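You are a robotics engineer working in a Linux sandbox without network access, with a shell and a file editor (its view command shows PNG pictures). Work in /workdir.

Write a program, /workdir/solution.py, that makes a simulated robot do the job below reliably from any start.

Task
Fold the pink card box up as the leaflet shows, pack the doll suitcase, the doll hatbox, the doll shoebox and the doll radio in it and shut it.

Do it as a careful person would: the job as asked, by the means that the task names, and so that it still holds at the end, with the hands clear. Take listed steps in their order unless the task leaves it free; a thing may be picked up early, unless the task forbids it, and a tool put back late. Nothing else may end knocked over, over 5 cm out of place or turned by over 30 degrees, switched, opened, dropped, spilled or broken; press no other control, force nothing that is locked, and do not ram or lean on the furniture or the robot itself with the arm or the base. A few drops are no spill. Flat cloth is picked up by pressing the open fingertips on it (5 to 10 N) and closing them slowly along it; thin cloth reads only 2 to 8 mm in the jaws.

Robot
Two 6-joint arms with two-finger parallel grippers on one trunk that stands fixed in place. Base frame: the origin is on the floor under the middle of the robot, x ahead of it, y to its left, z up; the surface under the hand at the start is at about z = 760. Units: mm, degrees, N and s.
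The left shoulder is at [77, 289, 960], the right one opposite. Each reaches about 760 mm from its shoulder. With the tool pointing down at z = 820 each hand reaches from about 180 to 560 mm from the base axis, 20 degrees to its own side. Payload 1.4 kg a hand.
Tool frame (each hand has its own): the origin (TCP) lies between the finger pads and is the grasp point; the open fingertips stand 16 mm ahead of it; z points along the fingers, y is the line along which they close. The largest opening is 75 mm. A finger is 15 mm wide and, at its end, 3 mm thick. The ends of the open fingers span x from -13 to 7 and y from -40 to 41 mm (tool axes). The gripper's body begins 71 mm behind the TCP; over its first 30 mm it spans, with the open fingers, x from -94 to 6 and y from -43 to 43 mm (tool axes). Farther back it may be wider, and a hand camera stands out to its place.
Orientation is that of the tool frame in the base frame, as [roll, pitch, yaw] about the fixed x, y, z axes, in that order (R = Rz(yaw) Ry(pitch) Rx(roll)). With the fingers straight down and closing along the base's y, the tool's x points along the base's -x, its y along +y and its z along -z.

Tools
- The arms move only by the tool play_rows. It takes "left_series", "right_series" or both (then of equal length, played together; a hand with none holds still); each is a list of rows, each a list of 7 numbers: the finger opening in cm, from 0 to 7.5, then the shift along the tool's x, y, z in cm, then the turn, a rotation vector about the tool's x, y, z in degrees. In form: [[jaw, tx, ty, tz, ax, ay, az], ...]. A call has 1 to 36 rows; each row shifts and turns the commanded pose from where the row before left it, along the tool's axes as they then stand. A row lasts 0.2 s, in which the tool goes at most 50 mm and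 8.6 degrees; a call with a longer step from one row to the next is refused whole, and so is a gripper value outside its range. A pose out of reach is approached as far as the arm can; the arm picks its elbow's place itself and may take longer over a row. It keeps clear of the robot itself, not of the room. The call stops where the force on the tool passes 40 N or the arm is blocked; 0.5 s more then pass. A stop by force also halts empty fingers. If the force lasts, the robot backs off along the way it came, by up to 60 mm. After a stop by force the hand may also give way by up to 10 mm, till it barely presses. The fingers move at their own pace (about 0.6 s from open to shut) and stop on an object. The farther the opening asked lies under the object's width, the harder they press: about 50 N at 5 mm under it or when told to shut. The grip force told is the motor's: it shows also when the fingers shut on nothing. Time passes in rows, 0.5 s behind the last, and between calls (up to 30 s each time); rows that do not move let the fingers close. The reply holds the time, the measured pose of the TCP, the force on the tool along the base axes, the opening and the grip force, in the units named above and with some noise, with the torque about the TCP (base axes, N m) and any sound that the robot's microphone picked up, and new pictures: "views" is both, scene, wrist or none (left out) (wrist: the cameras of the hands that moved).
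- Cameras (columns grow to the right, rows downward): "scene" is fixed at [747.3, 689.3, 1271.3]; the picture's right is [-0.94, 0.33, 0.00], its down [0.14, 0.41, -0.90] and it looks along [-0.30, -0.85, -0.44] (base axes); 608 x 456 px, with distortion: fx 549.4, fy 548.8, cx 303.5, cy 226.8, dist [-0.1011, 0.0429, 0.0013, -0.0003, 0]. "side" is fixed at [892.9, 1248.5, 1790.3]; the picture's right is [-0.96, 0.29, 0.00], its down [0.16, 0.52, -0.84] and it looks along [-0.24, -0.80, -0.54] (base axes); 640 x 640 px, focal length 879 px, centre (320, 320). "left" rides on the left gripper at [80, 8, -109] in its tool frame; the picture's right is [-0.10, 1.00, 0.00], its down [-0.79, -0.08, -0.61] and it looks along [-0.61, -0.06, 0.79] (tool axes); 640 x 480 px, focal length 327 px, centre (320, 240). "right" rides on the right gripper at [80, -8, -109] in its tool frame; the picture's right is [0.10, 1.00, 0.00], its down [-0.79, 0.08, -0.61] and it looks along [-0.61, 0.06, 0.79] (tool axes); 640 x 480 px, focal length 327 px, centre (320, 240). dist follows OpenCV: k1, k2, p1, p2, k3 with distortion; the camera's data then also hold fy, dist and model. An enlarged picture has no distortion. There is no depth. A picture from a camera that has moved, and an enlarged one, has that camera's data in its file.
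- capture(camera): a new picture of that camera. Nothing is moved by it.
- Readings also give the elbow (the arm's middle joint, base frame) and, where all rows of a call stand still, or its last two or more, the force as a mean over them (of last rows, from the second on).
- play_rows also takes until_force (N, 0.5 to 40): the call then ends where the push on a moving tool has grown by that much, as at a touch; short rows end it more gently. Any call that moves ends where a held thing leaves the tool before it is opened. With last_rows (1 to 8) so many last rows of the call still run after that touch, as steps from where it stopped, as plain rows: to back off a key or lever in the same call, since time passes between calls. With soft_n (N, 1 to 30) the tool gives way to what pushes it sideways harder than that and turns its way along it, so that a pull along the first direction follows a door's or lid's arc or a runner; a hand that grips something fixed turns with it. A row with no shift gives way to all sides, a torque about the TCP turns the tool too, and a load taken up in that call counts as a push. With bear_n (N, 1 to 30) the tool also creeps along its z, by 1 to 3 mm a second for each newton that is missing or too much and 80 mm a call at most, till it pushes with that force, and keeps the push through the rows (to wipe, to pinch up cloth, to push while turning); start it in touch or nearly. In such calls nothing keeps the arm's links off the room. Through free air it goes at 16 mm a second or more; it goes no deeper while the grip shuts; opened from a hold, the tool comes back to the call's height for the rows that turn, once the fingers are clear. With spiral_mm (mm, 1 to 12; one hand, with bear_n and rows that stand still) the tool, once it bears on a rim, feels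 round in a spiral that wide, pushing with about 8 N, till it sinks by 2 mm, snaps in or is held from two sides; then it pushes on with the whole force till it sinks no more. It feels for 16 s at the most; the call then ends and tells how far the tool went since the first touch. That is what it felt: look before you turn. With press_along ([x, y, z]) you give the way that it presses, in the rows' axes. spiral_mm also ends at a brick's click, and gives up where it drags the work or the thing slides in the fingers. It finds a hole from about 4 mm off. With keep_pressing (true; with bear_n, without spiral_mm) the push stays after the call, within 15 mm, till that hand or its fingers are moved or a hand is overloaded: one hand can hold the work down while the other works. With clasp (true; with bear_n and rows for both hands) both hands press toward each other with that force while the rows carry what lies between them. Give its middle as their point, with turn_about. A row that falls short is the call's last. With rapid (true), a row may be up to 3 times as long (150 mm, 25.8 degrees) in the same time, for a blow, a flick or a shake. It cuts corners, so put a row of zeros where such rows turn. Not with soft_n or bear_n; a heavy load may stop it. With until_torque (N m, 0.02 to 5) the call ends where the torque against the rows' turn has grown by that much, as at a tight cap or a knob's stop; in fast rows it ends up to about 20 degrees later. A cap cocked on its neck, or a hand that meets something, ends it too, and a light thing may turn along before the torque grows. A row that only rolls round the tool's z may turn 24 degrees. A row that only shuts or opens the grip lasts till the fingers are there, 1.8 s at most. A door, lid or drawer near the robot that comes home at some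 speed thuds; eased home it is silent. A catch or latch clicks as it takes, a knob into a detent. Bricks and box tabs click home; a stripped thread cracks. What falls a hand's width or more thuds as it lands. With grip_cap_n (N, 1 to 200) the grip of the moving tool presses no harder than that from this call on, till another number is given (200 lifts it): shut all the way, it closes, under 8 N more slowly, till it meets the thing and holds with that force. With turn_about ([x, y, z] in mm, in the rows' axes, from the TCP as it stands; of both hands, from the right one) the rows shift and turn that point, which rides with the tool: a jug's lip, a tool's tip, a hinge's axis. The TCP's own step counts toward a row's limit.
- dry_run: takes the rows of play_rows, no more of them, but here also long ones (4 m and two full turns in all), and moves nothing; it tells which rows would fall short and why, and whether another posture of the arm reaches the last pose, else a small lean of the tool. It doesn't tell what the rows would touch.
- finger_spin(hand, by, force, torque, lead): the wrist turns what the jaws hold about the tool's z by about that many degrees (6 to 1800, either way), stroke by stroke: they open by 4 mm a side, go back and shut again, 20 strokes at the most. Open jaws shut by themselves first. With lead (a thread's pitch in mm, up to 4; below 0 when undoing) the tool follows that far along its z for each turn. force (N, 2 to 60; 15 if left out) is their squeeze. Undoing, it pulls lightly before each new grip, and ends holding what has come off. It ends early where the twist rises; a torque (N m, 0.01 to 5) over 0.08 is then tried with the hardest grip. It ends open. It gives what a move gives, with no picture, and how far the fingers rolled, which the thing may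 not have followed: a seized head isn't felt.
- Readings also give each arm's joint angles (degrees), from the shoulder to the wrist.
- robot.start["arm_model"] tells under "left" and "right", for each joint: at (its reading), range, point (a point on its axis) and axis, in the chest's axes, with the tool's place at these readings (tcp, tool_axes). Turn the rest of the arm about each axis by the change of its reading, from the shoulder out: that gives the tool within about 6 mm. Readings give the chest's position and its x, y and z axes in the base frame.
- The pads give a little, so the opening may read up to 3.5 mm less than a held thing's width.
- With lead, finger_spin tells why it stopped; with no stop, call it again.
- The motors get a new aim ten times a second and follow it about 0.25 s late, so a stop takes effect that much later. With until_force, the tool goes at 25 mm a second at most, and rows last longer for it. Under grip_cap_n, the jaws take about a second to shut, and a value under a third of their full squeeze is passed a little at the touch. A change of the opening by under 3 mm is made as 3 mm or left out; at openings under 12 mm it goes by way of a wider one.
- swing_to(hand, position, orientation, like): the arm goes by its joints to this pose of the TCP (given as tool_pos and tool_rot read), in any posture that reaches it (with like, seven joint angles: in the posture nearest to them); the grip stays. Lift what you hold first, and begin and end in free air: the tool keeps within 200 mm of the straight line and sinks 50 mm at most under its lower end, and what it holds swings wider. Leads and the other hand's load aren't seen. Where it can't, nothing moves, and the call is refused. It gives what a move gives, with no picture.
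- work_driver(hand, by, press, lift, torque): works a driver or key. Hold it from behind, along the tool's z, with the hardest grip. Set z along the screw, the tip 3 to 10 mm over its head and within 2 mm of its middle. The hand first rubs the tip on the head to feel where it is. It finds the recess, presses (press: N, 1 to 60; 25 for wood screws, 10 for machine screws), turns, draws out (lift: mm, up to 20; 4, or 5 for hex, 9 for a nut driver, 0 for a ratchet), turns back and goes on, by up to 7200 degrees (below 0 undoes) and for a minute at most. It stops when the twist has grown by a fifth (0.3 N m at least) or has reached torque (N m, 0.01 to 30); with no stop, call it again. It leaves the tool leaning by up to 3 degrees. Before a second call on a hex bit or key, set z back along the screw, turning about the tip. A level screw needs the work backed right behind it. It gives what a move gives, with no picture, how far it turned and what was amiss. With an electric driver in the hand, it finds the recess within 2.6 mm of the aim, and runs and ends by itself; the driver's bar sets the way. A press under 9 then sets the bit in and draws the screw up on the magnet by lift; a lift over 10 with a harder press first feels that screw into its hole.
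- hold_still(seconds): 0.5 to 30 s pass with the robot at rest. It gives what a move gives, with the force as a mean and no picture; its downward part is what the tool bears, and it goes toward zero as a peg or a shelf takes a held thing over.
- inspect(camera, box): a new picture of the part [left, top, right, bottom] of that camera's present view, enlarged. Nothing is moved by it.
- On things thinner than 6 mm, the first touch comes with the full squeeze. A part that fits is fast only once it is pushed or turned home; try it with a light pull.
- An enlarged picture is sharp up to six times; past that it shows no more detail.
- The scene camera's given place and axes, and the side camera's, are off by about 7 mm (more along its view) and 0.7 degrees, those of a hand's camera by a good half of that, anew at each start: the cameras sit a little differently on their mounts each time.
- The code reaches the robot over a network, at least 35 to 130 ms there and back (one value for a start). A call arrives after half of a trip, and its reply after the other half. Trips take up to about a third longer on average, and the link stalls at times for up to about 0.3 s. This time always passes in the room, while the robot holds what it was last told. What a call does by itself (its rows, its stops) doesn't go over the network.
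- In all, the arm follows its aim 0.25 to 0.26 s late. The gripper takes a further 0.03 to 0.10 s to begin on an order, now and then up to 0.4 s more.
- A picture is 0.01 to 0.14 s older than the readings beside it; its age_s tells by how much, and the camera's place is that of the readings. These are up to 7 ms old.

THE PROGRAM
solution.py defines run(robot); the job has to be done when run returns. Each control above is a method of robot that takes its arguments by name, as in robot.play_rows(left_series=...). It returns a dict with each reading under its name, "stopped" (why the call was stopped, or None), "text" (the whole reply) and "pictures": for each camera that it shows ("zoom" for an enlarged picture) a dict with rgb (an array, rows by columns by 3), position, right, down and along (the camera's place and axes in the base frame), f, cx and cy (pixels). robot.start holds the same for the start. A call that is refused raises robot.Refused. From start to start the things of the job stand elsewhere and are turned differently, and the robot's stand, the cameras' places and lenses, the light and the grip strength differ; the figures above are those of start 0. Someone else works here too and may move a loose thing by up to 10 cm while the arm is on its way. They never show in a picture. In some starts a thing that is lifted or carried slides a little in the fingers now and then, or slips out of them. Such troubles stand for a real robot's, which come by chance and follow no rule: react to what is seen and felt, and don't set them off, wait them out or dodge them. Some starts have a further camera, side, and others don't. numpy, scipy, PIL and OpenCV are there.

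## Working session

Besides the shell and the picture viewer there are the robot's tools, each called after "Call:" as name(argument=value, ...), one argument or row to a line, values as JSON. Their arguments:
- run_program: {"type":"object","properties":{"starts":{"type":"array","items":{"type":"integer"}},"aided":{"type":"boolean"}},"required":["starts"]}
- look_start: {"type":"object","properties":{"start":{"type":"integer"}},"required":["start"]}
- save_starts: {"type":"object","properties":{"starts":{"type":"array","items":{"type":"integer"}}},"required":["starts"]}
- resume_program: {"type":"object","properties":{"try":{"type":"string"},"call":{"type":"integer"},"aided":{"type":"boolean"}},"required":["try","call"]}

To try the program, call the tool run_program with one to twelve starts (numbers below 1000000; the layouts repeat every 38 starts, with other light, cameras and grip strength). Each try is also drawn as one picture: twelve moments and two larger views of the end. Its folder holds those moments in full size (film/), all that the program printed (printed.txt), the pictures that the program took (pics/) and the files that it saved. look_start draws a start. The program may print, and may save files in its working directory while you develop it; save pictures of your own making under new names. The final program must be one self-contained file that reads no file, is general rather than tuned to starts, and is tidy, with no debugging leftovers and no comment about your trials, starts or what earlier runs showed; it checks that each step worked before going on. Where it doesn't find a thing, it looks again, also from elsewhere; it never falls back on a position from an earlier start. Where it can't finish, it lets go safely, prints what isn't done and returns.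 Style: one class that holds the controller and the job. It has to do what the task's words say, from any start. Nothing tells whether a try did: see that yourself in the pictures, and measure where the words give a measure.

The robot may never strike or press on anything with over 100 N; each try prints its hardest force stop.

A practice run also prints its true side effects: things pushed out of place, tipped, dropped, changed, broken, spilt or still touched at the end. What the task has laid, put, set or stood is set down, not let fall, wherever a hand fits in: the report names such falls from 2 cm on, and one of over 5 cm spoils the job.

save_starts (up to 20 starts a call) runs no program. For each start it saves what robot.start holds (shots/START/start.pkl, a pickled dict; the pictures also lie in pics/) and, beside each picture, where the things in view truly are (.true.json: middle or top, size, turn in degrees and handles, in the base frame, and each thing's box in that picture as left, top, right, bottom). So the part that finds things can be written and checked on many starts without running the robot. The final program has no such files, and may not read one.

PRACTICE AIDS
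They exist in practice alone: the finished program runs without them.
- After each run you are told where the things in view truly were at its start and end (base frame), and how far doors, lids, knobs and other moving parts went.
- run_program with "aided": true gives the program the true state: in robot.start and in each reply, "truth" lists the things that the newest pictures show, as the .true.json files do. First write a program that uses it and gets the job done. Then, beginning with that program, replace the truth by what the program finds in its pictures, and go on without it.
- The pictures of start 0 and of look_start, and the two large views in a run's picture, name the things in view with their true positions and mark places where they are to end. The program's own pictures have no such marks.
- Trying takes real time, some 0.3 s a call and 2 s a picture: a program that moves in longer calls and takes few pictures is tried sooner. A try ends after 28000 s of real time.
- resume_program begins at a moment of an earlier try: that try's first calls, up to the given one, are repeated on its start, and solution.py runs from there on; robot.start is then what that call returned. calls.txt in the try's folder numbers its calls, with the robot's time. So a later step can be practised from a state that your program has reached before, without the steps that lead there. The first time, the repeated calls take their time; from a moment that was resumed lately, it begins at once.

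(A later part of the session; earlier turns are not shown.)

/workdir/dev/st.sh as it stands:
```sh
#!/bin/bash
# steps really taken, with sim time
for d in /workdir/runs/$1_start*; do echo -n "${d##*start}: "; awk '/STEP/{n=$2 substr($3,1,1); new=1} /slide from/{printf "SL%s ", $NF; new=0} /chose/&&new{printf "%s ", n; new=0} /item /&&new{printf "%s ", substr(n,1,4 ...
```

```bash
cd /workdir; dev/st.sh 089; for s in 239 261 237 240 243 244 247 248 249 250 258; do echo -n "$s: "; grep likeness runs/089_start$s/log.txt | awk '{printf "%s/%s ", $2,$3}'; echo; done
```

```text
237: sideLa sideL [410] SL1 SL4 sideRa SL2 sideR rearL rearR earL earR !box_isn't_as earR [802] SL17 fronta SL1 frontw wingLa wingRa SL19 wingL [1202] wingR flapa flap SL20 backw suitcase hatbox shoebox radio [1600] SL16 lid 
239: sideLa sideL [403] SL12 SL1 sideRa SL3 sideR rearL rearR earL rearL [800] SL4 earR fronta SL1 frontw wingRa SL4 wingR [1203] SL34 flapa flap SL5 SL1 wingLa SL14 wingL [1609] SL23 backw suitcase hatbox shoebox radio SL25 [2006] lid 
240: sideLa sideRa sideR [400] sideLa sideL rearL rearR earL earR fronta frontw wingLa [806] wingRa SL19 wingL wingR flapa flap SL19 [1225] SL21 backw suitcase hatbox radio !left_arm_was radio shoebox [1611] !shoebox_was_not shoebox*4 !fingers_missed_the shoebox !left_arm_was shoebox lid !right_arm_would SL12 !right_arm_would SL12 !right_arm_would SL15 !right_arm_would SL3 [2055] SL12 lid !hand_finds_no !box_has_no lid !box_isn't_as SL4 lid [2400] !left_arm_would 
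243: sideLa sideL sideRa [402] sideR rearL rearR earL earR SL4 fronta frontw [803] wingLa wingRa SL19 wingL flapa flap wingR SL19 [1200] SL2 backw suitcase hatbox radio shoebox*2 SL2 lid [1601] 
244: sideLa sideL sideRa [401] sideR rearL rearR earL earR SL14 rearL*3 SL39 [812] fronta 
247: sideLa sideL sideRa [400] SL6 sideR rearL rearR earL earR rearL earR [800] fronta SL6 frontw SL5 wingLa wingRa SL16 wingL [1212] wingR flapa flap SL16 backw suitcase hatbox shoebox [1601] radio !left_arm_was radio lid 
248: sideLa sideL sideRa sideR [401] rearL rearR earL earR SL14 rearL*3 SL12 fronta [800] SL12 frontw wingLa wingL flapa flap wingL SL12 [1201] wingRa wingR SL13 !hand_can_slide SL15 !hand_can_slide SL14 !hand_can_slide SL12 !hand_can_slide SL15 !hand_can_slide SL14 !hand_can_slide SL15 !hand_can_slide SL11 !hand_can_slide SL15 !hand_can_slide SL29 !hand_can_slide SL11 !hand_can_slide SL15 !hand_can_slide SL14 !hand_can_slide SL15 !hand_can_slide SL11 !hand_can_slide SL12 !hand_can_slide SL13 !hand_can_slide 
249: sideLa*6 [417] !left_arm_was sideLa*2 sideL SL2 sideRa sideR rearL rearR earL [800] SL1 earR fronta frontw wingLa wingRa SL20 wingR [1203] flapa flap SL1 wingL*2 SL21 !box_has_no*5 SL3 [1706] SL3 backw suitcase hatbox shoebox radio SL2 lid [2018] 
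250: sideLa sideL sideRa sideR [400] rearL rearR earL earR rearL fronta SL9 frontw wingLa [800] wingL SL11 wingRa wingR flapa flap !left_arm_would flap SL10 backw [1216] suitcase shoebox hatbox*2 radio*2 SL4 lid 
258: sideLa sideL sideRa sideR [403] rearL rearR !right_arm_would rearR earL earR rearL fronta SL11 frontw [806] SL10 wingRa wingR flapa flap !left_arm_would flap SL8 wingLa SL3 [1202] wingL SL18 wingL SL6 backw suitcase hatbox radio [1604] shoebox*3 SL3 lid 
261: sideLa sideL sideRa [404] sideR !right_arm_would rearL rearR earL SL2 earR fronta !box_isn't_as 
239: 0/1.0 0/1.0 0/1.0 0/1.0 0/1.0 0/0.99 0/1.0 0/0.96 0/0.99 0/1.0 0/0.99 0/0.99 0/0.99 0/0.97 7/0.97 7/0.97 7/0.97 7/0.94 7/0.94 7/0.95 7/0.94 7/0.96 7/0.95 7/0.94 7/0.95 7/0.95 7/0.97 7/0.94 7/0.93 7/0.97 7/0.99 7/0.99 7/0.98 7/0.96 7/0.98 7/0.98 7/0.97 7/0.96 7/0.97 7/0.98 7/0.98 7/0.93 7/0.96 7/0.96 7/0.91 7/0.93 7/0.97 7/0.94 7/0.95 7/0.97 7/0.98 7/0.97 7/0.96 7/0.95 7/0.97 7/0.94 7/0.92 7/0.96 7/0.93 7/0.97 7/0.97 7/0.97 7/0.43 7/0.96 7/0.99 7/0.99 
261: 0/1.0 0/0.99 
237: 0/1.0 0/0.99 0/1.0 0/0.99 0/1.0 0/1.0 0/0.99 0/1.0 0/0.99 0/0.99 0/0.99 0/0.99 0/0.99 0/1.0 0/1.0 0/0.97 7/0.99 7/0.96 7/0.96 7/0.97 7/0.95 7/0.97 7/0.96 7/0.98 7/0.99 7/0.98 7/0.98 7/0.96 7/0.98 7/0.97 7/0.96 7/0.99 7/0.98 7/0.93 7/0.96 7/0.95 7/0.96 7/0.9 7/0.99 
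240: 7/0.99 7/0.96 7/0.74 7/0.95 7/0.89 7/0.92 7/0.92 7/0.94 7/0.92 7/0.9 7/0.86 7/0.91 7/0.92 7/0.93 7/0.97 7/0.97 7/0.96 7/0.94 7/0.98 7/0.98 7/0.98 7/0.98 7/0.98 7/0.98 7/0.88 7/0.95 7/0.96 7/0.93 7/0.97 7/0.91 7/0.9 7/0.99 7/0.95 7/0.98 7/0.97 7/0.95 7/0.98 
243: 0/1.0 0/0.99 0/0.99 7/0.98 7/0.96 7/0.96 7/0.98 7/0.96 7/0.96 7/0.95 7/0.97 7/0.99 7/0.98 7/0.98 7/0.96 7/0.98 7/0.96 7/0.97 7/0.99 7/0.96 7/0.98 7/0.98 7/0.98 
244: 0/1.0 0/0.96 0/0.99 0/0.98 0/0.99 0/0.99 0/1.0 0/0.99 0/0.95 0/0.99 0/0.99 0/0.98 0/0.97 0/0.98 0/0.98 0/0.93 0/0.98 0/0.98 0/0.96 0/0.97 
247: 0/0.99 0/0.98 0/0.99 0/1.0 0/0.97 0/0.98 7/0.97 7/0.94 7/0.97 7/0.98 7/0.99 7/0.98 7/0.97 7/0.98 7/0.99 7/0.98 7/0.98 7/0.98 7/0.99 7/0.98 7/0.98 7/0.98 7/0.98 7/0.99 7/0.99 
248: 0/0.99 0/0.99 0/0.97 0/0.99 0/0.97 0/0.96 0/0.96 0/0.98 0/0.95 0/0.99 0/0.98 0/0.99 0/0.97 0/0.98 0/0.99 0/0.98 7/0.99 7/0.96 7/0.97 7/0.98 7/0.98 7/0.94 7/0.98 
249: 0/0.99 0/0.98 0/0.98 0/0.99 7/0.99 7/0.91 7/0.95 7/0.96 7/0.97 7/0.96 7/0.98 7/0.99 7/0.99 7/1.0 7/0.99 7/0.99 7/0.96 7/0.98 7/0.98 7/0.96 7/0.96 7/0.98 7/0.94 7/0.93 7/0.98 7/0.98 7/0.99 7/0.98 7/0.99 7/0.98 7/0.97 7/0.98 
250: 0/1.0 0/0.97 0/0.98 0/0.94 7/0.95 7/0.88 7/0.88 7/0.98 7/0.95 7/0.98 7/0.98 7/0.96 7/0.97 7/0.95 7/0.99 7/0.98 7/0.97 7/0.96 
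258: 0/0.98 0/0.9 0/0.94 0/0.94 0/0.95 7/0.98 7/0.98 7/0.98 7/0.98 7/0.98 7/0.99 7/0.96 7/0.97 7/0.99 7/0.96 7/0.96 7/0.98 7/0.96 7/0.98 7/0.98 7/0.96 7/0.97 7/0.94 7/0.97 7/0.93 7/0.92 7/0.97 7/0.98 7/0.97 7/0.97 7/0.99 7/0.98 
```

```bash
cd /workdir/src; sed -n 1,520p c_job.py
```

```text
    # ------------------------------------------------------------ choosing poses

    def options(self, hand, move, count):
        """The best of a move's variants that this hand can do: their numbers, joint readings and merits."""
        move.axes = np.broadcast_to(move.axes, move.places.shape + (3,))
        q, room = self.joints(hand, move.places, move.axes)
        room = room.min(1)
        merit, reached = move.merit + .3 * np.minimum(room, 18), np.nonzero(room > 5)[0]
        for failed in self.failed[hand]:
            merit -= 7 * np.exp(-((q[:, 1] - failed) ** 2).sum(1) / 40 ** 2)
        for k, load in getattr(move, 'loads', {}).items():
            extra = self.push(hand, q[reached, k], load)
            give = shift_by(hand, q[reached, k], extra) / GIVE
            merit[reached] -= 12 * np.maximum(give - .8, 0)
            room[reached] *= (give < 1.3) & (joint_room(q[reached, k] + extra) > 2)
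        order, slacks = np.argsort(self.random.normal(size=len(room)) * (1 + count / 50) - merit), np.full(len(room), 8.)
        order, found = order[room[order] > 5], np.zeros(0, int)
        for first in range(0, min(len(order), 1500), 4 * count):
            keep = order[first:first + 4 * count]
            for k, (jaw, shape) in enumerate(zip(move.jaws, move.shapes)):
                if len(keep):
                    gaps = self.gaps(hand, q[keep, k], jaw, shape, skip=('arm', *move.skip))
                    slack = np.min([gap for name, gap in gaps.items() if name not in move.touch], 0)
                    slacks[keep] = np.minimum(slacks[keep], slack)
                    keep = keep[(slack > 1.5) & (np.min(list(gaps.values()), 0) > -3)]
            for k, load in getattr(move, 'loads', {}).items():
                keep = keep[self.beam_gap(hand, q[keep, k] + self.push(hand, q[keep, k], load)) > 4]
            if hasattr(move, 'beside'):
                apart = self.apart(hand, q[keep, -3:, None], 0, move.beside, 74).min((1, 2))
                merit[keep] += .3 * np.minimum(apart - 20, 0)
                keep = keep[apart > -15]
            found = np.r_[found, keep]
            if len(found) >= count:
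                break
        merit += .5 * (slacks - 8)
        found = found[np.argsort(-merit[found])][:count]
        return found, q[found], merit[found]

    def pins(self, region):
        """A move in which the shut fingers come down between two corners, on flat card or on the front wall's top."""
        axes = self.leans(50, 9000 if region == RIM else 2500)
        spots = np.c_[self.random.uniform(*region, (len(axes), 2)), np.full(len(axes), 51. if region == RIM else 3.)]
        tips = foremost(axes, -Z) + np.outer(-2 * np.sign(axes[:, 2, 1]), Y)
        under = [name for name in NAMES if panel_gap(self.shape(), name, spots).min() < 8 and (region == RIM or abs(self.angle(name)) < 20)]
        merit = -.1 * acos(-axes[:, 2, 2]) - .02 * np.linalg.norm(spots[:, :2] - np.mean(region, 0), axis=1)
        return SimpleNamespace(places=(spots - apply(axes, tips))[:, None] + [30 * Z, 0 * Z], axes=axes[:, None].repeat(2, 1),
                               merit=merit, jaws=[0, 0], touch=('table', *under), skip=(), spot=spots, tip=tips)

    def holds(self, move):
        """Ways to hold the box down in a move's region, while it goes through its shapes."""
        held = move.shapes[:getattr(move, 'release', None)]
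        shapes = [self.shape(), *held[::-max(1, len(held) // 5)]]
        keys, ways = np.minimum(range(len(shapes)), 1), [self.pins(move.region)]
        if self.hold and np.array_equal(np.clip(self.hold.spot[:2], *move.region), self.hold.spot[:2]):
            ways.insert(0, varied(self.hold, merit=np.array([6.]), places=self.hold.places[None], axes=self.hold.axes[None], kept=True))
        return [varied(way, places=way.places[:, keys], axes=way.axes[:, keys], shapes=shapes, jaws=0 * keys, loads={1: move.press})
                for way in ways]

    def card_clear(self, poses, move):
        """For each pose of the box, whether the card that a move raises stays clear of the things around."""
        points, now = np.array([card_points(shape) for shape in move.shapes[::-2]]), card_points(self.shape())
        points = points[points[..., 2] > now[:, 2] + 12][::3]
        return (self.field[cells(in_room(poses, points))] > 0).all(1)

    def choose(self, moves):
        """The best hand and variant among some moves, its joint readings, and the other hand's hold if one is needed."""
        @lru_cache(None)
        def helps(hand, k):
            ways = [way for way in self.holds(moves[k]) if getattr(way, 'hand', hand) == hand]
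            return [(way, *self.options(hand, way, 200 // len(ways))) for way in ways]

        @lru_cache(None)
        def sequels(hand, k):
            return self.options(hand, moves[k].sequel, 60)[1]

        choices, best = [], (-np.inf,)
        for k, move in enumerate(moves):
            for hand in [*getattr(move, 'hands', SIDE)] * int(self.card_clear(self.x[None, BOX], move)[0]):
                choices += [(merit, hand, k, number, q) for number, q, merit in zip(*self.options(hand, move, 24))]
        for merit, hand, k, number, q in sorted(choices, key=lambda choice: -choice[0]):
            move, other = moves[k], OTHER[hand]
            if not hasattr(move, 'region'):
                return hand, variant(move, number), q, None
            if hasattr(move, 'sequel') and (self.apart(hand, q[-3:-1, None, None], 74, sequels(other, k), 0).min((0, 2)) > 8).sum() < 4:
                continue
            for way, held, held_q, held_merit in helps(other, k):
                both = merit + held_merit + 4
                if hasattr(move, 'out'):
                    both -= .1 * abs(np.cross(np.reshape(way.spot, (-1, 3))[held] - move.places[number, 1], move.out)[:, 2])
                both = self.side_by_side(hand, move, q, held_q, both, best[0] + 1)
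                if both.max(initial=-np.inf) > best[0]:
                    hold = self.hold if hasattr(way, 'kept') else varied(variant(way, held[both.argmax()]), hand=other)
                    best = both.max(), hand, variant(move, number), q, hold
        if len(best) == 1:
            raise OutOfReach('no pose of the arms reaches the place')
        return best[1:]

    def side_by_side(self, hand, move, q, held_q, merit, least):
        """The merits of holds during a move, lowered where the arms come close; holds under the least are ruled out.
        The robot also keeps apart the poses that the arms are sent to in order to push."""
        held_q = np.concatenate([held_q[:, :2], held_q[:, 1:2] + self.push(OTHER[hand], held_q[:, 1:2], move.press)], 1)
        last = getattr(move, 'release', len(q)) - 1
        poses = [(k, q[k], 0) for k in (0, *range(last, 0, -2))] + \
                [(k, q[k] + self.push(hand, q[k], load), 5) for k, load in getattr(move, 'loads', {}).items()]
        lowered = merit.copy()
        for k, pose, ease in poses:
            rest = lowered > least
            if rest.any():
                apart = (self.apart(hand, pose, move.jaws[k], held_q[rest][:, [1, 2] if k else [0, 0]], 0) + [ease, 5]).min(1)
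                lowered[rest] = np.where(apart > 5, np.minimum(lowered[rest], merit[rest] - 4 + .2 * apart), -np.inf)
        return np.where(lowered > least, lowered, -np.inf)

    def arrange(self, moves):
        """Chooses a hand and a variant among some moves, holds the box with the other hand if the move asks for
        that, and brings the hand to the move's first pose."""
        hand, move, q, hold = self.choose(moves)
        self.failed[hand].append(q[1])
        self.bent.update(self.unsure)
        ends = {hand: (q[0], move.jaws[0])}
        if hold is None or hold is not self.hold:
            self.unpin()
            if hold:
                ends[hold.hand] = self.joints(hold.hand, hold.places[0], hold.axes[0])[0], 0
                self.failed[hold.hand].append(ends[hold.hand][0])
            elif self.apart(hand, q, 75, self.reading(OTHER[hand]), 75).min() < 25:
                ends[OTHER[hand]] = PARK, self.jaw[OTHER[hand]]
        self.bring(ends)
        self.confirm(*self.unsure)
        if hold:
            self.pin(hold, move.press)
        return hand, move

    def confirm(self, *names):
        """Makes sure that the box and these of its creases are still as they were when a move was planned."""
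        pose, angles = self.x[BOX], self.angles()
        quality, _ = self.update(self.snapshots(), [], names)
        if quality < 0 or (abs(self.x[BOX] - pose) > [9, 9, 4]).any() or abs(self.angles() - angles).max() > 12:
            raise Moved("the box isn't as it was")

    def bring(self, ends, margin=10):
        """Takes the hands to their joint readings and openings, one after the other, parking one if it is in the way."""
        orders = [[(hand, *ends[hand]) for hand in order] for order in permutations(ends)]
        parked = {hand: (hand, PARK, self.jaw[hand]) for hand in ends}
        orders += [[parked[order[-1][0]], *order] for order in orders] + \
                  [[parked[step[0]] for step in order] + order for order in orders if len(order) > 1]
        for (more, tries), order in product(((12, 0), (12, 60), (0, 60), (0, 400)), orders):
            state, ways = {hand: (self.reading(hand), self.opening(hand)) for hand in SIDE}, []
            for hand, end, jaw in order:
                opening, other = max(jaw, state[hand][1]), state[OTHER[hand]]
                up, down = (self.raised(hand, q, opening, other) for q in (state[hand][0], end))
                way = self.apart(hand, end, opening, *other) > 3 and self.way_between(hand, up, down, opening, margin + more, other, tries)
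                if not way:
                    break
                state[hand] = end, jaw
                ways.append([up, *way, end])
            else:
                for (hand, _, jaw), way in zip(order, ways):
                    self.travel(hand, way, jaw)
                return
        raise Trouble('the arms find no free way')

    def pin(self, hold, press):
        """Presses the box on the table with a force."""
        hand, place, tip = hold.hand, hold.places[1], hold.tip
        if not self.hold:
            place = place + self.lead(hand, [place + 9 * Z], [0 * Z], tip) * [1, 1, .5]
            self.follow(hand, [place - Z] * 3, forces=[-2 * Z, press * Z * .6, press], tip=tip, step=6)
        if np.linalg.norm(self.force[hand] - press) > 1:
            self.follow(hand, self.tool(hand, self.goal[hand])[0], forces=press, tip=tip)
        self.hold, hold.press = hold, press
        if self.point(hand, tip)[2] < hold.spot[2] - 14 + .7 * press[2]:
            raise Trouble('the fingers slipped off the wall')

    def unpin(self):
        hold, self.hold = self.hold, None
        if hold:
            place = self.tool(hold.hand, self.goal[hold.hand])[0]
            self.follow(hold.hand, [place, place + 33 * Z], tip=hold.tip, step=9)

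    # ------------------------------------------------------------ folding

    def upright(self, across, lean, pitch=35, count=1500):
        """Tool axes whose fingers close along a level direction and lean toward it, and the finger on that side."""
        side = self.random.choice([-1., 1.], count)
        y = np.outer(side, across)
        pitches = self.random.uniform(-pitch, pitch, count)
        axes = about(np.cross(Z, across), self.random.uniform(*lean, count)) @ about(across, pitches) @ \
            np.stack([np.cross(y, -Z), y, 0 * y - Z], -1)
        return axes, side, -.1 * abs(pitches)

    def edge_stroke(self, name, top, press=0, back=30):
        """A move in which the outer finger's pad leads a panel's free edge from the table up and over. Then it goes back
        beyond the upright; from 27 mm on, the inner finger draws the panel with it."""
        (_, point, axis, *_), (length, along, region) = PANELS[name], STROKES[name]
        out, angles = np.cross(Z, axis), np.r_[0, 0, np.linspace(np.clip(self.angle(name), 8, 60), 78, 6), 90, 103, 120, 135, 150, 176]
        angles = np.r_[angles[angles < top - 4], top]
        axes, side, merit = self.upright(out, (4, 8))
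        jaws = np.interp(angles, [45, 90], [60, 30])
        tips = foremost(axes, -Z)[:, None] + np.multiply.outer(np.outer(side, jaws / 2), Y)
        shift = self.random.uniform(*along, len(axes))
        radial, normal = (np.outer(f(angles), out) + np.outer(g(angles), Z) for f, g in ((cos, sin), (sin, lambda a: -cos(a))))
        path = point + 1.5 * normal + radial * np.where(angles < 82, length, length - 11)[:, None] \
            - np.outer(np.where(angles < 82, np.minimum(length * sin(angles), 7 + angles / 10), 0), Z + .1 * out)
        path[:2] += [5 * out + 30 * Z, 5 * out]
        return SimpleNamespace(places=path + np.outer(shift, abs(axis))[:, None] - apply(axes[:, None], tips), axes=axes[:, None],
                               jaws=jaws, tips=tips, shapes=[self.shape()] * 2 + [self.shape(**{name: a}) for a in angles[2:]],
                               merit=merit - .03 * abs(shift - np.mean(along)), touch=('table', PANELS[name][0], 'base'),
                               skip=[other for other in NAMES if name in carriers(other)], angles=angles[2:], out=out, length=length,
                               name=name, region=region, press=TORQUE / length * out - 24 * Z, squash=press, back=back,
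                               loads={1: -2.1 * TORQUE / length * out, 4: -2 * TORQUE / length * out, -1: -.8 * press * Z})

    def lift_edge(self, hand, move):
        """Lifts a panel that lies flat by the friction of a fingertip on its edge."""
        out, tip, length, angle, force = move.out, move.tips[0], move.length, 0, np.linalg.norm(move.loads[1])
        self.follow(hand, move.places[1] - [0 * Z, Z], move.axes[1], forces=[0 * Z, -2.5 * Z], tip=tip, step=5)
        self.follow(hand, self.stay(hand), forces=-force * out - 4.5 * Z, tip=tip)
        start, hinge = self.stay(hand), self.point(hand, tip) - length * out
        for goal in range(12, 80, 9):
            ahead, along, normal = about(np.cross(out, Z), np.array([goal, angle + 4, angle + 94])) @ out
            self.follow(hand, start + length * (ahead - out), forces=TORQUE / length * min(angle / 14 + .5, 1) * normal - force * along, tip=tip, step=2)
            spoke = self.point(hand, tip) - hinge
            angle = atan2(spoke[2], spoke @ out)
            if angle > 34 or spoke @ along < length - 12:
                break
        self.follow(hand, [self.stay(hand) + 6 * Z, move.places[0] + 20 * Z + 4 * out], move.axes[1], tip=tip, step=6)

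    def squash(self, hand, move):
        """Presses a panel that leans inward as far down as it goes, by force and not by way."""
        tip, axes = move.tips[-1], move.axes[-1]
        for share in (.3, .5, .75, 1, 1, 1):
            spoke = self.point(hand, tip) - PANELS[move.name][1]
            angle = 90 + atan2(-spoke @ move.out, spoke[2])
< truncated lines 234-310 >
...merit - 12, loads={1: push, -1: push}, press=-.5 * push - 31 * Z))
        return moves

    def tip(self, hand, move):
        self.take(hand, move)
        self.follow(hand, move.places[2:], move.axes[2:], forces=(.5 + TORQUE / move.lever) * unit(np.diff(move.places[1:], axis=0)), step=6)
        self.follow(hand, move.places[-2:0:-1], move.axes[-2:0:-1], step=8)
        self.let_go(hand)
        self.unpin()

    def set_ajar(self, moves, _):
        """Bends a panel's crease so far that it stays off the table."""
        hand, move = self.arrange(moves)
        move.action(hand, move)
        self.look(**{move.name: 10})

    def touching(self, name, spots, shapes, axes, side=0):
        """Where a fingertip is when its finger just touches a panel's outer face, over these spots of the panel and
        in these shapes, and the points of the panel that it touches. Side names the finger, or is 0 for both."""
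        balls, k = hand_balls(0), NUMBER[name]
        finger = balls[(balls[:, 3] == 0) & (balls[:, 2] > -46), :3] - TIP
        mine = np.outer(np.broadcast_to(side, len(axes)), finger[:, 1]) >= 0
        axes, tips, contacts = np.broadcast_to(axes, (len(axes), len(shapes), 3, 3)), [], []
        for i, ((x, y, gap), (turns, shifts)) in enumerate(zip(spots, shapes)):
            flat = finger @ np.swapaxes(axes[:, i], 1, 2) @ turns[k] + [x, y, 0]
            first = np.where((outside(name, flat) < 0) & mine, flat[..., 2], -99).argmax(1)
            contacts.append(flat[np.arange(len(flat)), first])
            tips.append(turns[k] @ [x, y, 0] + shifts[k] - np.outer(contacts[-1][:, 2] + gap, turns[k][:, 2]))
        return np.stack(tips, 1), np.stack(contacts, 1)

    def ear_move(self, name):
        """A move that swings an ear in and pinches it on its side. Unless the other ear props the side, it is
        pushed near its foot, or the side would tip in and the ear's corner catch on the floor."""
        (sx, sy), wall, start = np.sign(PANELS[name][3][0]), PANELS[name][0], min(self.angle(name), 70)
        propped = max(self.angle(ear + name[-1]) for ear in ('ear', 'rear') if ear != name[:-1]) > 70
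        angles = np.r_[start, start, [a for a in (-20, 5, 30, 55, 80, 105, 130, 155, 180) if a > start + 5]]
        heights = np.interp(angles, [80, 130], [28 if propped else 18, 33])
        spots = np.c_[sx * (96.5 + heights), sy * np.interp(angles, [55, 130], [112, 104]), np.r_[12, 12, 0 * angles[3:], -6]]
        shapes = [self.shape(**{name: a, wall: np.interp(a, [30, 105], [88, 92])}) for a in angles]
        axes, side, merit = self.upright(-sx * X, (0, 0), 45, 2000)
        twist = self.random.uniform(-1, 1, (len(axes), 3)) * [20, 25, 50] * self.random.random((len(axes), 1))
        axes = turn(twist[:, None] * np.interp(angles, [30, 105], [1, 0])[:, None]) @ axes[:, None]
        tips, contacts = self.touching(name, spots, shapes, axes, side)
        high, far = (abs(contacts[..., :2]) - [96.5, 68.3]).T
        tipping = (high / np.maximum(far, 1))[(angles > 0) & (angles < 100)].mean(0)
        merit = .6 * merit - (4 if propped else 20) * tipping - .02 * np.linalg.norm(twist, axis=1)
        jaws = np.clip(98 - sx * tips[..., 0] + np.interp(angles, [30, 55, 80, 180], [-50, -20, 12, -4]), 0, 75)
        places = tips - apply(axes, finger_tip(side[:, None], jaws))
        places[:, 0] += (68 - heights[0]) * Z
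        forces = 2 * np.c_[-sx * cos(angles), -sy * sin(angles), 0 * angles] * (angles < 170)[:, None]
        return SimpleNamespace(places=places, axes=axes, openings=jaws, jaws=np.median(jaws, 0), shapes=shapes, merit=merit,
                               touch=(wall,), skip=(name,), forces=forces, name=name, propped=propped,
                               region=np.add(((-70, -75), (70, 75)), (0, 25 * sy)).tolist(), press=-20 * Z)

    def fold_ear(self, moves, _):
        """Folds an ear so far that it springs back to square."""
        hand, move = self.arrange(moves)
        self.follow(hand, move.places[1], move.axes[1], move.openings[1], step=9)
        self.follow(hand, move.places[2:], move.axes[2:], move.openings[2:], move.forces[2:], step=6)
        place = move.places[-1] * [0, 1, 1] + np.sign(move.places[-1, 0]) * (89 if move.propped else 96) * X
        self.follow(hand, [place, place + 36 * Z], jaws=12, step=6)
        self.look(**{move.name: 90})

    def steer(self, hand, move, keys):
        """Follows some of a move's poses one by one, and learns how much of its forces the card really takes."""
        forces, share = move.forces, 1
        for k in keys:
            self.follow(hand, move.places[k], move.axes[k], move.jaws[k], share * forces[k], step=5)
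            (place, axes), (goal, goal_axes) = self.tool(hand), self.tool(hand, self.goal[hand])
            aside, aside_axes = self.tool(hand, self.goal[hand] + self.push(hand, self.goal[hand], forces[k]))
            ahead, given = (forces[k] @ (p + a @ TIP - goal - goal_axes @ TIP) for p, a in ((place, axes), (aside, aside_axes)))
            share = np.clip(share - .8 * ahead / given, .5, 1.7)
            self.trace('share', share)

    def roll_move(self):
        """A move in which one fingertip stands the front wall up and rolls its top and the inner wall over the
        ears, while the other finger comes down outside the front wall. A wall that has been rolled before is
        stood up by the outer finger. A key holds the inner fingertip's y and z, the opening, the lean, three creases
        and the force along y and z."""
        axes, side, merit = self.upright(-Y, (-3, 3), 25)
        keys, bends = [], (self.angle('top'), self.angle('inner'))
        curl, steep = sum(bends), np.interp(sum(bends), [55, 100], [40, 20])
        slope = np.array([cos(steep), sin(steep)])
        for a in np.linspace(min(self.angle('front') + .5 * curl * (curl < 30), 50), 88, 6):
            force = np.interp(a, [15, 45], [5.5, 2]), np.interp(a, [15, 45, 88], [1.5, .6, 0])
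            if curl < 30:
                keys.append((-75.5 - 101.4 * cos(a), max(101.4 * sin(a) - np.interp(a, [40, 88], [13, 22]), 2), 0, 12, a, 0, 0, *force))
            elif curl < 55:
                keys.append((*self.on_panel('inner', -152, 2, front=a)[1:], 0, 12, a, *bends, *force))
            else:
                keys.append((*75 * slope + [-73 - 52 * cos(a), 48 * sin(a) - 5], 75, steep, a, *bends, 4, 0))
        for least, room, lean in ((25, -20, 14), (45, 0, 16), (65, 15, 18), (85, 18, 20), (105, 12, 20), (118, 2, 14)):
            a = np.clip(curl, least, 118)
            top = min(a - 12, 90)
            _, y, z = self.on_panel('inner', -154.4, 2 * (a < 90), front=90, top=top, inner=a - top)
            keys.append((y, z, max(y + 73 + room, 0) / cos(lean), lean, 90, top, a - top, 5 * max(cos(a), 0), -np.interp(a, [85, 118], [5.5, 8]) * sin(a)))
            if curl >= 55 and least < 80:
                keys[-1] = (*52 * slope + [-73, 44], 52, steep, 90, *bends, 4, 0)
        y, z, *rest = keys[0]
        keys = np.array([(y - 14, z + 35 + 15 * (curl > 30), *rest), (y - 14, z, *rest), *keys, (-39, 22, 34, 4, 90, 90, 48, 2, -8),
                         (-39, 5, 34, 0, 90, 90, 56, 2, -7), (-39, 75, 34, 0, 90, 90, 90, 0, 0)])
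        axes = about(X, keys[:, 3]) @ axes[:, None]
        tips = foremost(axes[:, -1], -Z)[:, None] - np.multiply.outer(np.outer(side, keys[:, 2] / 2), Y)
        shift = self.random.uniform(-45, 45, len(axes))
        places = np.c_[0 * keys[:, 0], keys[:, :2]] + np.outer(shift, X)[:, None] - apply(axes, tips)
        return SimpleNamespace(places=places, axes=axes, jaws=keys[:, 2], merit=1.5 * merit - .05 * abs(shift), touch=('table',),
                               shapes=[self.shape(front=a, top=b, inner=c) for a, b, c in keys[:, 4:7]], skip=('front', 'top', 'inner'),
                               forces=np.c_[0 * keys[:, 0], keys[:, 7:]], seat=places[:, -1] - [0, 11.5, 75], loads={12: -8 * Z, -2: -25 * Z},
                               region=((-70, 25 if curl >= 55 else 5), (70, 60)), press=-22 * Z)

    def roll_front(self, moves, _):
        """Rolls the front wall over the ears and seats its tabs."""
        hand, move = self.arrange(moves)
        if hasattr(move, 'forces'):
            self.follow(hand, move.places[1], move.axes[1], step=7)
            self.follow(hand, move.places[2:8], move.axes[2:8], move.jaws[2:8], move.forces[2:8], step=6)
            self.x[CREASES] = self.angles(front=85)
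            self.update(self.snapshots(), ['front'], [])
            if self.angle('front') < 55:
                raise Trouble("the front wall didn't come up")
            self.steer(hand, move, range(8, 13))
            self.follow(hand, move.places[13:16], move.axes[13:16], move.jaws[13:16], move.forces[13:16])
        self.seat_tabs(hand, move.seat)

    def seat_tabs(self, hand, seat):
        """Pinches the inner wall against the front wall and draws it down with a light grip, until its tabs click.
        At the seat the fingertips would stand on the table between the two."""
        for height in (14, 8, 18, 12):
            self.follow(hand, seat + [0, 8, height])
            self.trace('pinch', self.clamp(hand, 0))
            if self.opening(hand) < 11.3:
                break
            self.clamp(hand, self.opening(hand) + 18)
        for grip in (12, 12, 15, 10):
            if self.clicks > 1 or not 6 < self.clamp(hand, 0) < 13:
                break
            self.clamp(hand, 0, grip)
            with suppress(Stopped):
                self.follow(hand, [self.stay(hand)] * 3, forces=np.outer([-8, -16, -25], Z))
            self.follow(hand, self.stay(hand))
            if self.clicks < 2:
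                self.clamp(hand, 15)
                self.lead(hand, [seat + 20 * Z], [0 * Z], TIP)
        self.clamp(hand, self.opening(hand) + 19)
        self.follow(hand, seat + [[0, 2, 16], [0, 0, 70]], step=6)
        self.look(front=55, top=55, inner=62)

    def tab_move(self):
        """A move in which the fingers come down on both sides of the rolled front wall."""
        axes, _, merit = self.upright(-Y, (-3, 3), 30)
        shift = self.random.uniform(-40, 40, len(axes))
        seats = np.outer(shift, X) - 67.5 * Y - apply(axes, foremost(axes, -Z))
        return SimpleNamespace(places=seats[:, None] + [[0, 8, 80], [0, 8, 6]], axes=axes[:, None], jaws=[36, 36], shapes=[self.shape()] * 2,
                               seat=seats, loads={1: -23 * Z}, merit=merit - .05 * abs(shift), touch=('base',), skip=('front', 'top', 'inner', 'earL', 'earR'))

    @staticmethod
    def prods(axes, direction, least, best):
        """Those of some tool axes in which the shut fingers' tip goes ahead in a level direction, with the tip, the lean
        of the fingers' leading face and a merit."""
        balls, tips = hand_balls(0), foremost(axes, unit(direction - .5 * Z))
        finger = np.float32(balls[(balls[:, 3] == 0) & (balls[:, 2] < -10), :3])
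        behind, above = (np.float32(way) @ finger.T - np.float32(way * tips).sum(1)[:, None] for way in (-direction @ axes, Z @ axes))
        lean = atan2(behind, above).min(1)
        good = (lean > least) & (above.min(1) > 0)
        return axes[good], tips[good], lean[good], -.08 * abs(lean[good] - best) - .06 * acos(-axes[good, 2, 2])

    def back_moves(self, top=88):
        """Moves that lift the lid by a wing, in line with the back wall."""
        backs, lids = np.linspace(self.angle('back'), top, 7)[1:], [self.angle('lid') / 2 + 3] + [6] * 5
        shapes = [self.shape(back=a, lid=b) for a, b in zip(backs, lids)]
        return [self.grip(name, shapes, 50, pivot=True, region=MIDDLE, press=-16 * Z) for name in ('wingL', 'wingR')]

    def break_back(self, moves, _):
        """Lifts the lid and lets it come back, so that it stays ajar."""
        hand, move = self.arrange(moves)
        self.take(hand, move, 12)
        self.follow(hand, move.places[2:], move.axes[2:], forces=[1.7 * turns[NUMBER['lid']][:, 2] for turns, _ in move.shapes[2:]], step=7)
        self.follow(hand, move.places[-2:3:-1], move.axes[-2:3:-1], step=8)
        self.let_go(hand)
        self.look(back=28, lid=2)

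    def on_panel(self, name, y, gap=0., **creases):
        """A point over the middle of a panel's outer face, after changes of the creases."""
        turns, shifts = self.shape(**creases)
        return turns[NUMBER[name]] @ [0, y, -gap] + shifts[NUMBER[name]]

    def lid_move(self):
        """A move in which the shut fingertips go under the lid's end and lead it over. Then they open and stand on it.
        The rear one presses the box down at the lid's crease, and the hand turns about that to shut the lid."""
        slopes, backs, rest = np.array([AJAR, AJAR, 82, 95]), np.linspace(self.angle('back'), 88, 5), self.angle('lid')
        axes = about(X, AJAR - 90) @ about(Z, self.random.uniform(-40, 40, 2500)) @ self.upright(Y, (0, 0), 40, 2500)[0]
        axes, tips, lean, merit = self.prods(axes, -Y, 4, 20)
        back, lid, inward = np.array([(backs[0], rest, 22)] * 3 + [(a, max(rest, 10), 24) for a in backs[1:]] +
                                     [(90, max(rest, b), c) for b, c in ((27, 32), (40, 45), (52, 58))], float).T
        total = back + lid
        along, normal = np.c_[0 * back, cos(total), sin(total)], np.c_[0 * back, -sin(total), cos(total)]
        corner = 71.5 * Y + 1.5 * Z + 48 * np.c_[0 * back, cos(back), sin(back)] + 135.5 * along - 3.5 * normal
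        corner[:2] += [(16 + 40 * max(cos(total[0] + self.angle('flap')), 0)) * Y + 15 * Z, 14 * Y]
        slope, shift = np.minimum(lean[:, None], 90 - total), self.random.uniform(-25, 25, len(axes))
        places = corner - inward[:, None] * np.stack([0 * slope, sin(slope), cos(slope)], -1) - apply(axes, tips)[:, None]
        forces = (normal + np.outer(np.clip(total - 110, 0, 15) / -30, [1, 1, 1]) * along) * (TORQUE / (135 - inward))[:, None]
        sole, stride = foremost(axes, -about(X, AJAR - 90) @ Z), np.outer(38 * np.sign(axes[:, 1, 1]), Y)
        turned = about(X, slopes - AJAR) @ axes[:, None]
        spots = np.array([self.on_panel('lid', 129.5, gap, back=89, lid=a) for a, gap in zip(slopes, (5, 0, 0, 0))])
        stances = spots + (2 * apply(axes, stride) * X)[:, None] - apply(turned, (sole + stride)[:, None])
        return SimpleNamespace(places=np.concatenate([places, stances], 1) + np.outer(shift, X)[:, None], tip=tips, heel=sole + stride, toe=sole - stride,
                               axes=np.concatenate([axes[:, None].repeat(len(back), 1), turned], 1), jaws=np.r_[0 * back, [74] * 4],
                               shapes=[self.shape(back=a, lid=b) for a, b in zip([*back, 89, 89, 89, 89], [*lid, AJAR - 4, *slopes[1:]])],
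                               merit=merit - .04 * abs(shift), touch=('lid', 'flap', 'back'), skip=(), region=RIM, press=3 * Y - 16 * Z,
                               forces=forces, release=len(back) + 2, loads={-2: -20 * Z}, sequel=self.tuck_move(AJAR))
```

```bash
cd /workdir/src; sed -n 232,312p c_job.py
```

```text
            spoke = self.point(hand, tip) - PANELS[move.name][1]
            angle = 90 + atan2(-spoke @ move.out, spoke[2])
            spot = self.point(hand, tip) + (move.length - 14 - np.hypot(spoke @ move.out, spoke[2])) * (cos(angle) * move.out + sin(angle) * Z)
            slant = min(angle + 20, 170)
            self.follow(hand, spot - axes @ tip, axes, forces=max(share * move.squash, 8) * (cos(slant) * Z - sin(slant) * move.out), tip=tip)
            if angle > 168:
                break

    def fold_flat(self, moves, _):
        """Pushes a panel that is ajar up and over, and lets it come back."""
        hand, move = self.arrange(moves)
        force, tip = TORQUE / move.length, move.tips[6]
        self.follow(hand, move.places[1] - [0 * Z, Z], move.axes[1], forces=[0 * Z, -Z], tip=tip, step=6)
        inward = force * np.interp(move.angles, [15, 45, 80, 135], [2.1, 1.8, 1.1, 1])
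        upward = force * np.interp(move.angles, [0, 15, 40, 90, 135], [0, .45, .4, 0, -1.3])
        forces, rest = np.outer(upward, Z) - np.outer(inward, move.out), self.angle(move.name)
        if rest > 30:
            forces *= np.clip((move.angles - rest) / (.6 * rest + 30), .1, 1)[:, None]
        if move.squash:
            self.follow(hand, move.places[2:11], jaws=move.jaws[2:11], forces=forces[:9], tip=tip, step=3)
            with suppress(Stopped):
                self.squash(hand, move)
        else:
            self.follow(hand, move.places[2:6], jaws=move.jaws[2:6], forces=forces[:4], tip=tip, step=3)
            self.lead(hand, move.places[6:], .7 * forces[4:], tip, move.jaws[6:])
        clear = move.places[8] + move.back * move.out
        self.follow(hand, [*move.places[:7:-1], clear, clear + 30 * Z], move.axes[1], tip=tip, step=7)
        self.look(**{move.name: 90 if move.squash else 55})

    def lead(self, hand, places, forces, tip, jaws=None, offset=0):
        """Leads the tool through places against a load that is only roughly known. Gives the offset that it took."""
        axes = self.tool(hand, self.goal[hand])[1]
        for k, (place, force) in enumerate(zip(places, forces)):
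            for _ in range(3):
                self.follow(hand, place + offset, jaws=None if jaws is None else jaws[k], forces=force, tip=tip, step=3)
                miss = place + axes @ tip - self.point(hand, tip)
                self.trace('miss', miss)
                offset = offset + .8 * np.clip(miss, -10, 10)
                if np.linalg.norm(miss) < (3 if k == len(places) - 1 else 8):
                    break
        return offset

    def grip(self, name, shapes, slant=55, opening=36, pivot=False, count=2500, **more):
        """A move in which the fingers come over a wall's edge, take it by its faces and go with it through these shapes.
        With pivot, the wall may do some of its turning between the pads."""
        (ends, inward), k, side = GRIPS[name], NUMBER[name], self.random.choice([-1., 1.], count)
        slants, share = self.random.uniform(-slant, slant, count), self.random.random(count)
        y, z = np.outer(side, Z), apply(about(Z, slants), inward)
        axes, shapes = np.stack([np.cross(y, z), y, z], -1), [self.shape()] * 2 + shapes
        turns, shifts = np.array([s[0][k] for s in shapes]), np.array([s[1][k] for s in shapes])
        places = (ends[0] + np.outer(share, np.subtract(ends[1], ends[0])))[:, None] - np.eye(len(shapes))[0, :, None] * 45 * z[:, None]
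        slip = pivot * self.random.random(count)
        swings = turn(np.multiply.outer(-slip, turn_of(turns @ turns[0].T))) @ turns if pivot else turns
        return SimpleNamespace(places=apply(turns, places) + shifts, axes=swings @ axes[:, None], shapes=shapes,
                               jaws=[opening] * 2 + [3] * (len(shapes) - 2), merit=-.06 * abs(slants) - 2 * abs(share - .5) - 3 * slip,
                               touch=(), skip=(name, 'top', 'inner', 'earL', 'earR') if name == 'front' else (name,), **more)

    def take(self, hand, move, force=200):
        self.follow(hand, move.places[1], move.axes[1], step=7)
        return self.clamp(hand, 0, force)

    def let_go(self, hand, opening=36, way=45):
        place, axes = self.tool(hand, self.goal[hand])
        self.clamp(hand, opening)
        self.follow(hand, place - way * axes[:, 2], step=8)

    def ajar_moves(self, name, tries):
        """Moves that bend a crease of flat card: the rest of the blank is tipped up by a wall that stands while
        the panel is held down, or a fingertip lifts the panel's edge."""
        (region, walls), top, moves = TIPPING[name], min(46 + 6 * tries, 64), []
        shapes = [self.shape(name, **{name: a}) for a in np.linspace(0, top, 5)[1:]]
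        for move in [self.grip(wall, shapes, 45) for wall in walls if self.angle(wall) > 70]:
            lever = np.linalg.norm(move.places[:, 3] - move.places[:, 2], axis=1) / np.radians(top / 4)
            moves.append(varied(move, name=name, region=region, press=-22 * Z, action=self.tip, lever=lever,
                                merit=move.merit - .15 * np.maximum(min(100, lever.max()) - lever, 0)))
        if name in STROKES and (name.startswith('side') or tries > 1):
            move = self.edge_stroke(name, 45)
            push = -min(3 + .3 * tries, 3.6) * TORQUE / move.length * move.out
            moves.append(varied(move, action=self.lift_edge, merit=move.merit - 12, loads={1: push, -1: push}, press=-.5 * push - 31 * Z))
        return moves
```

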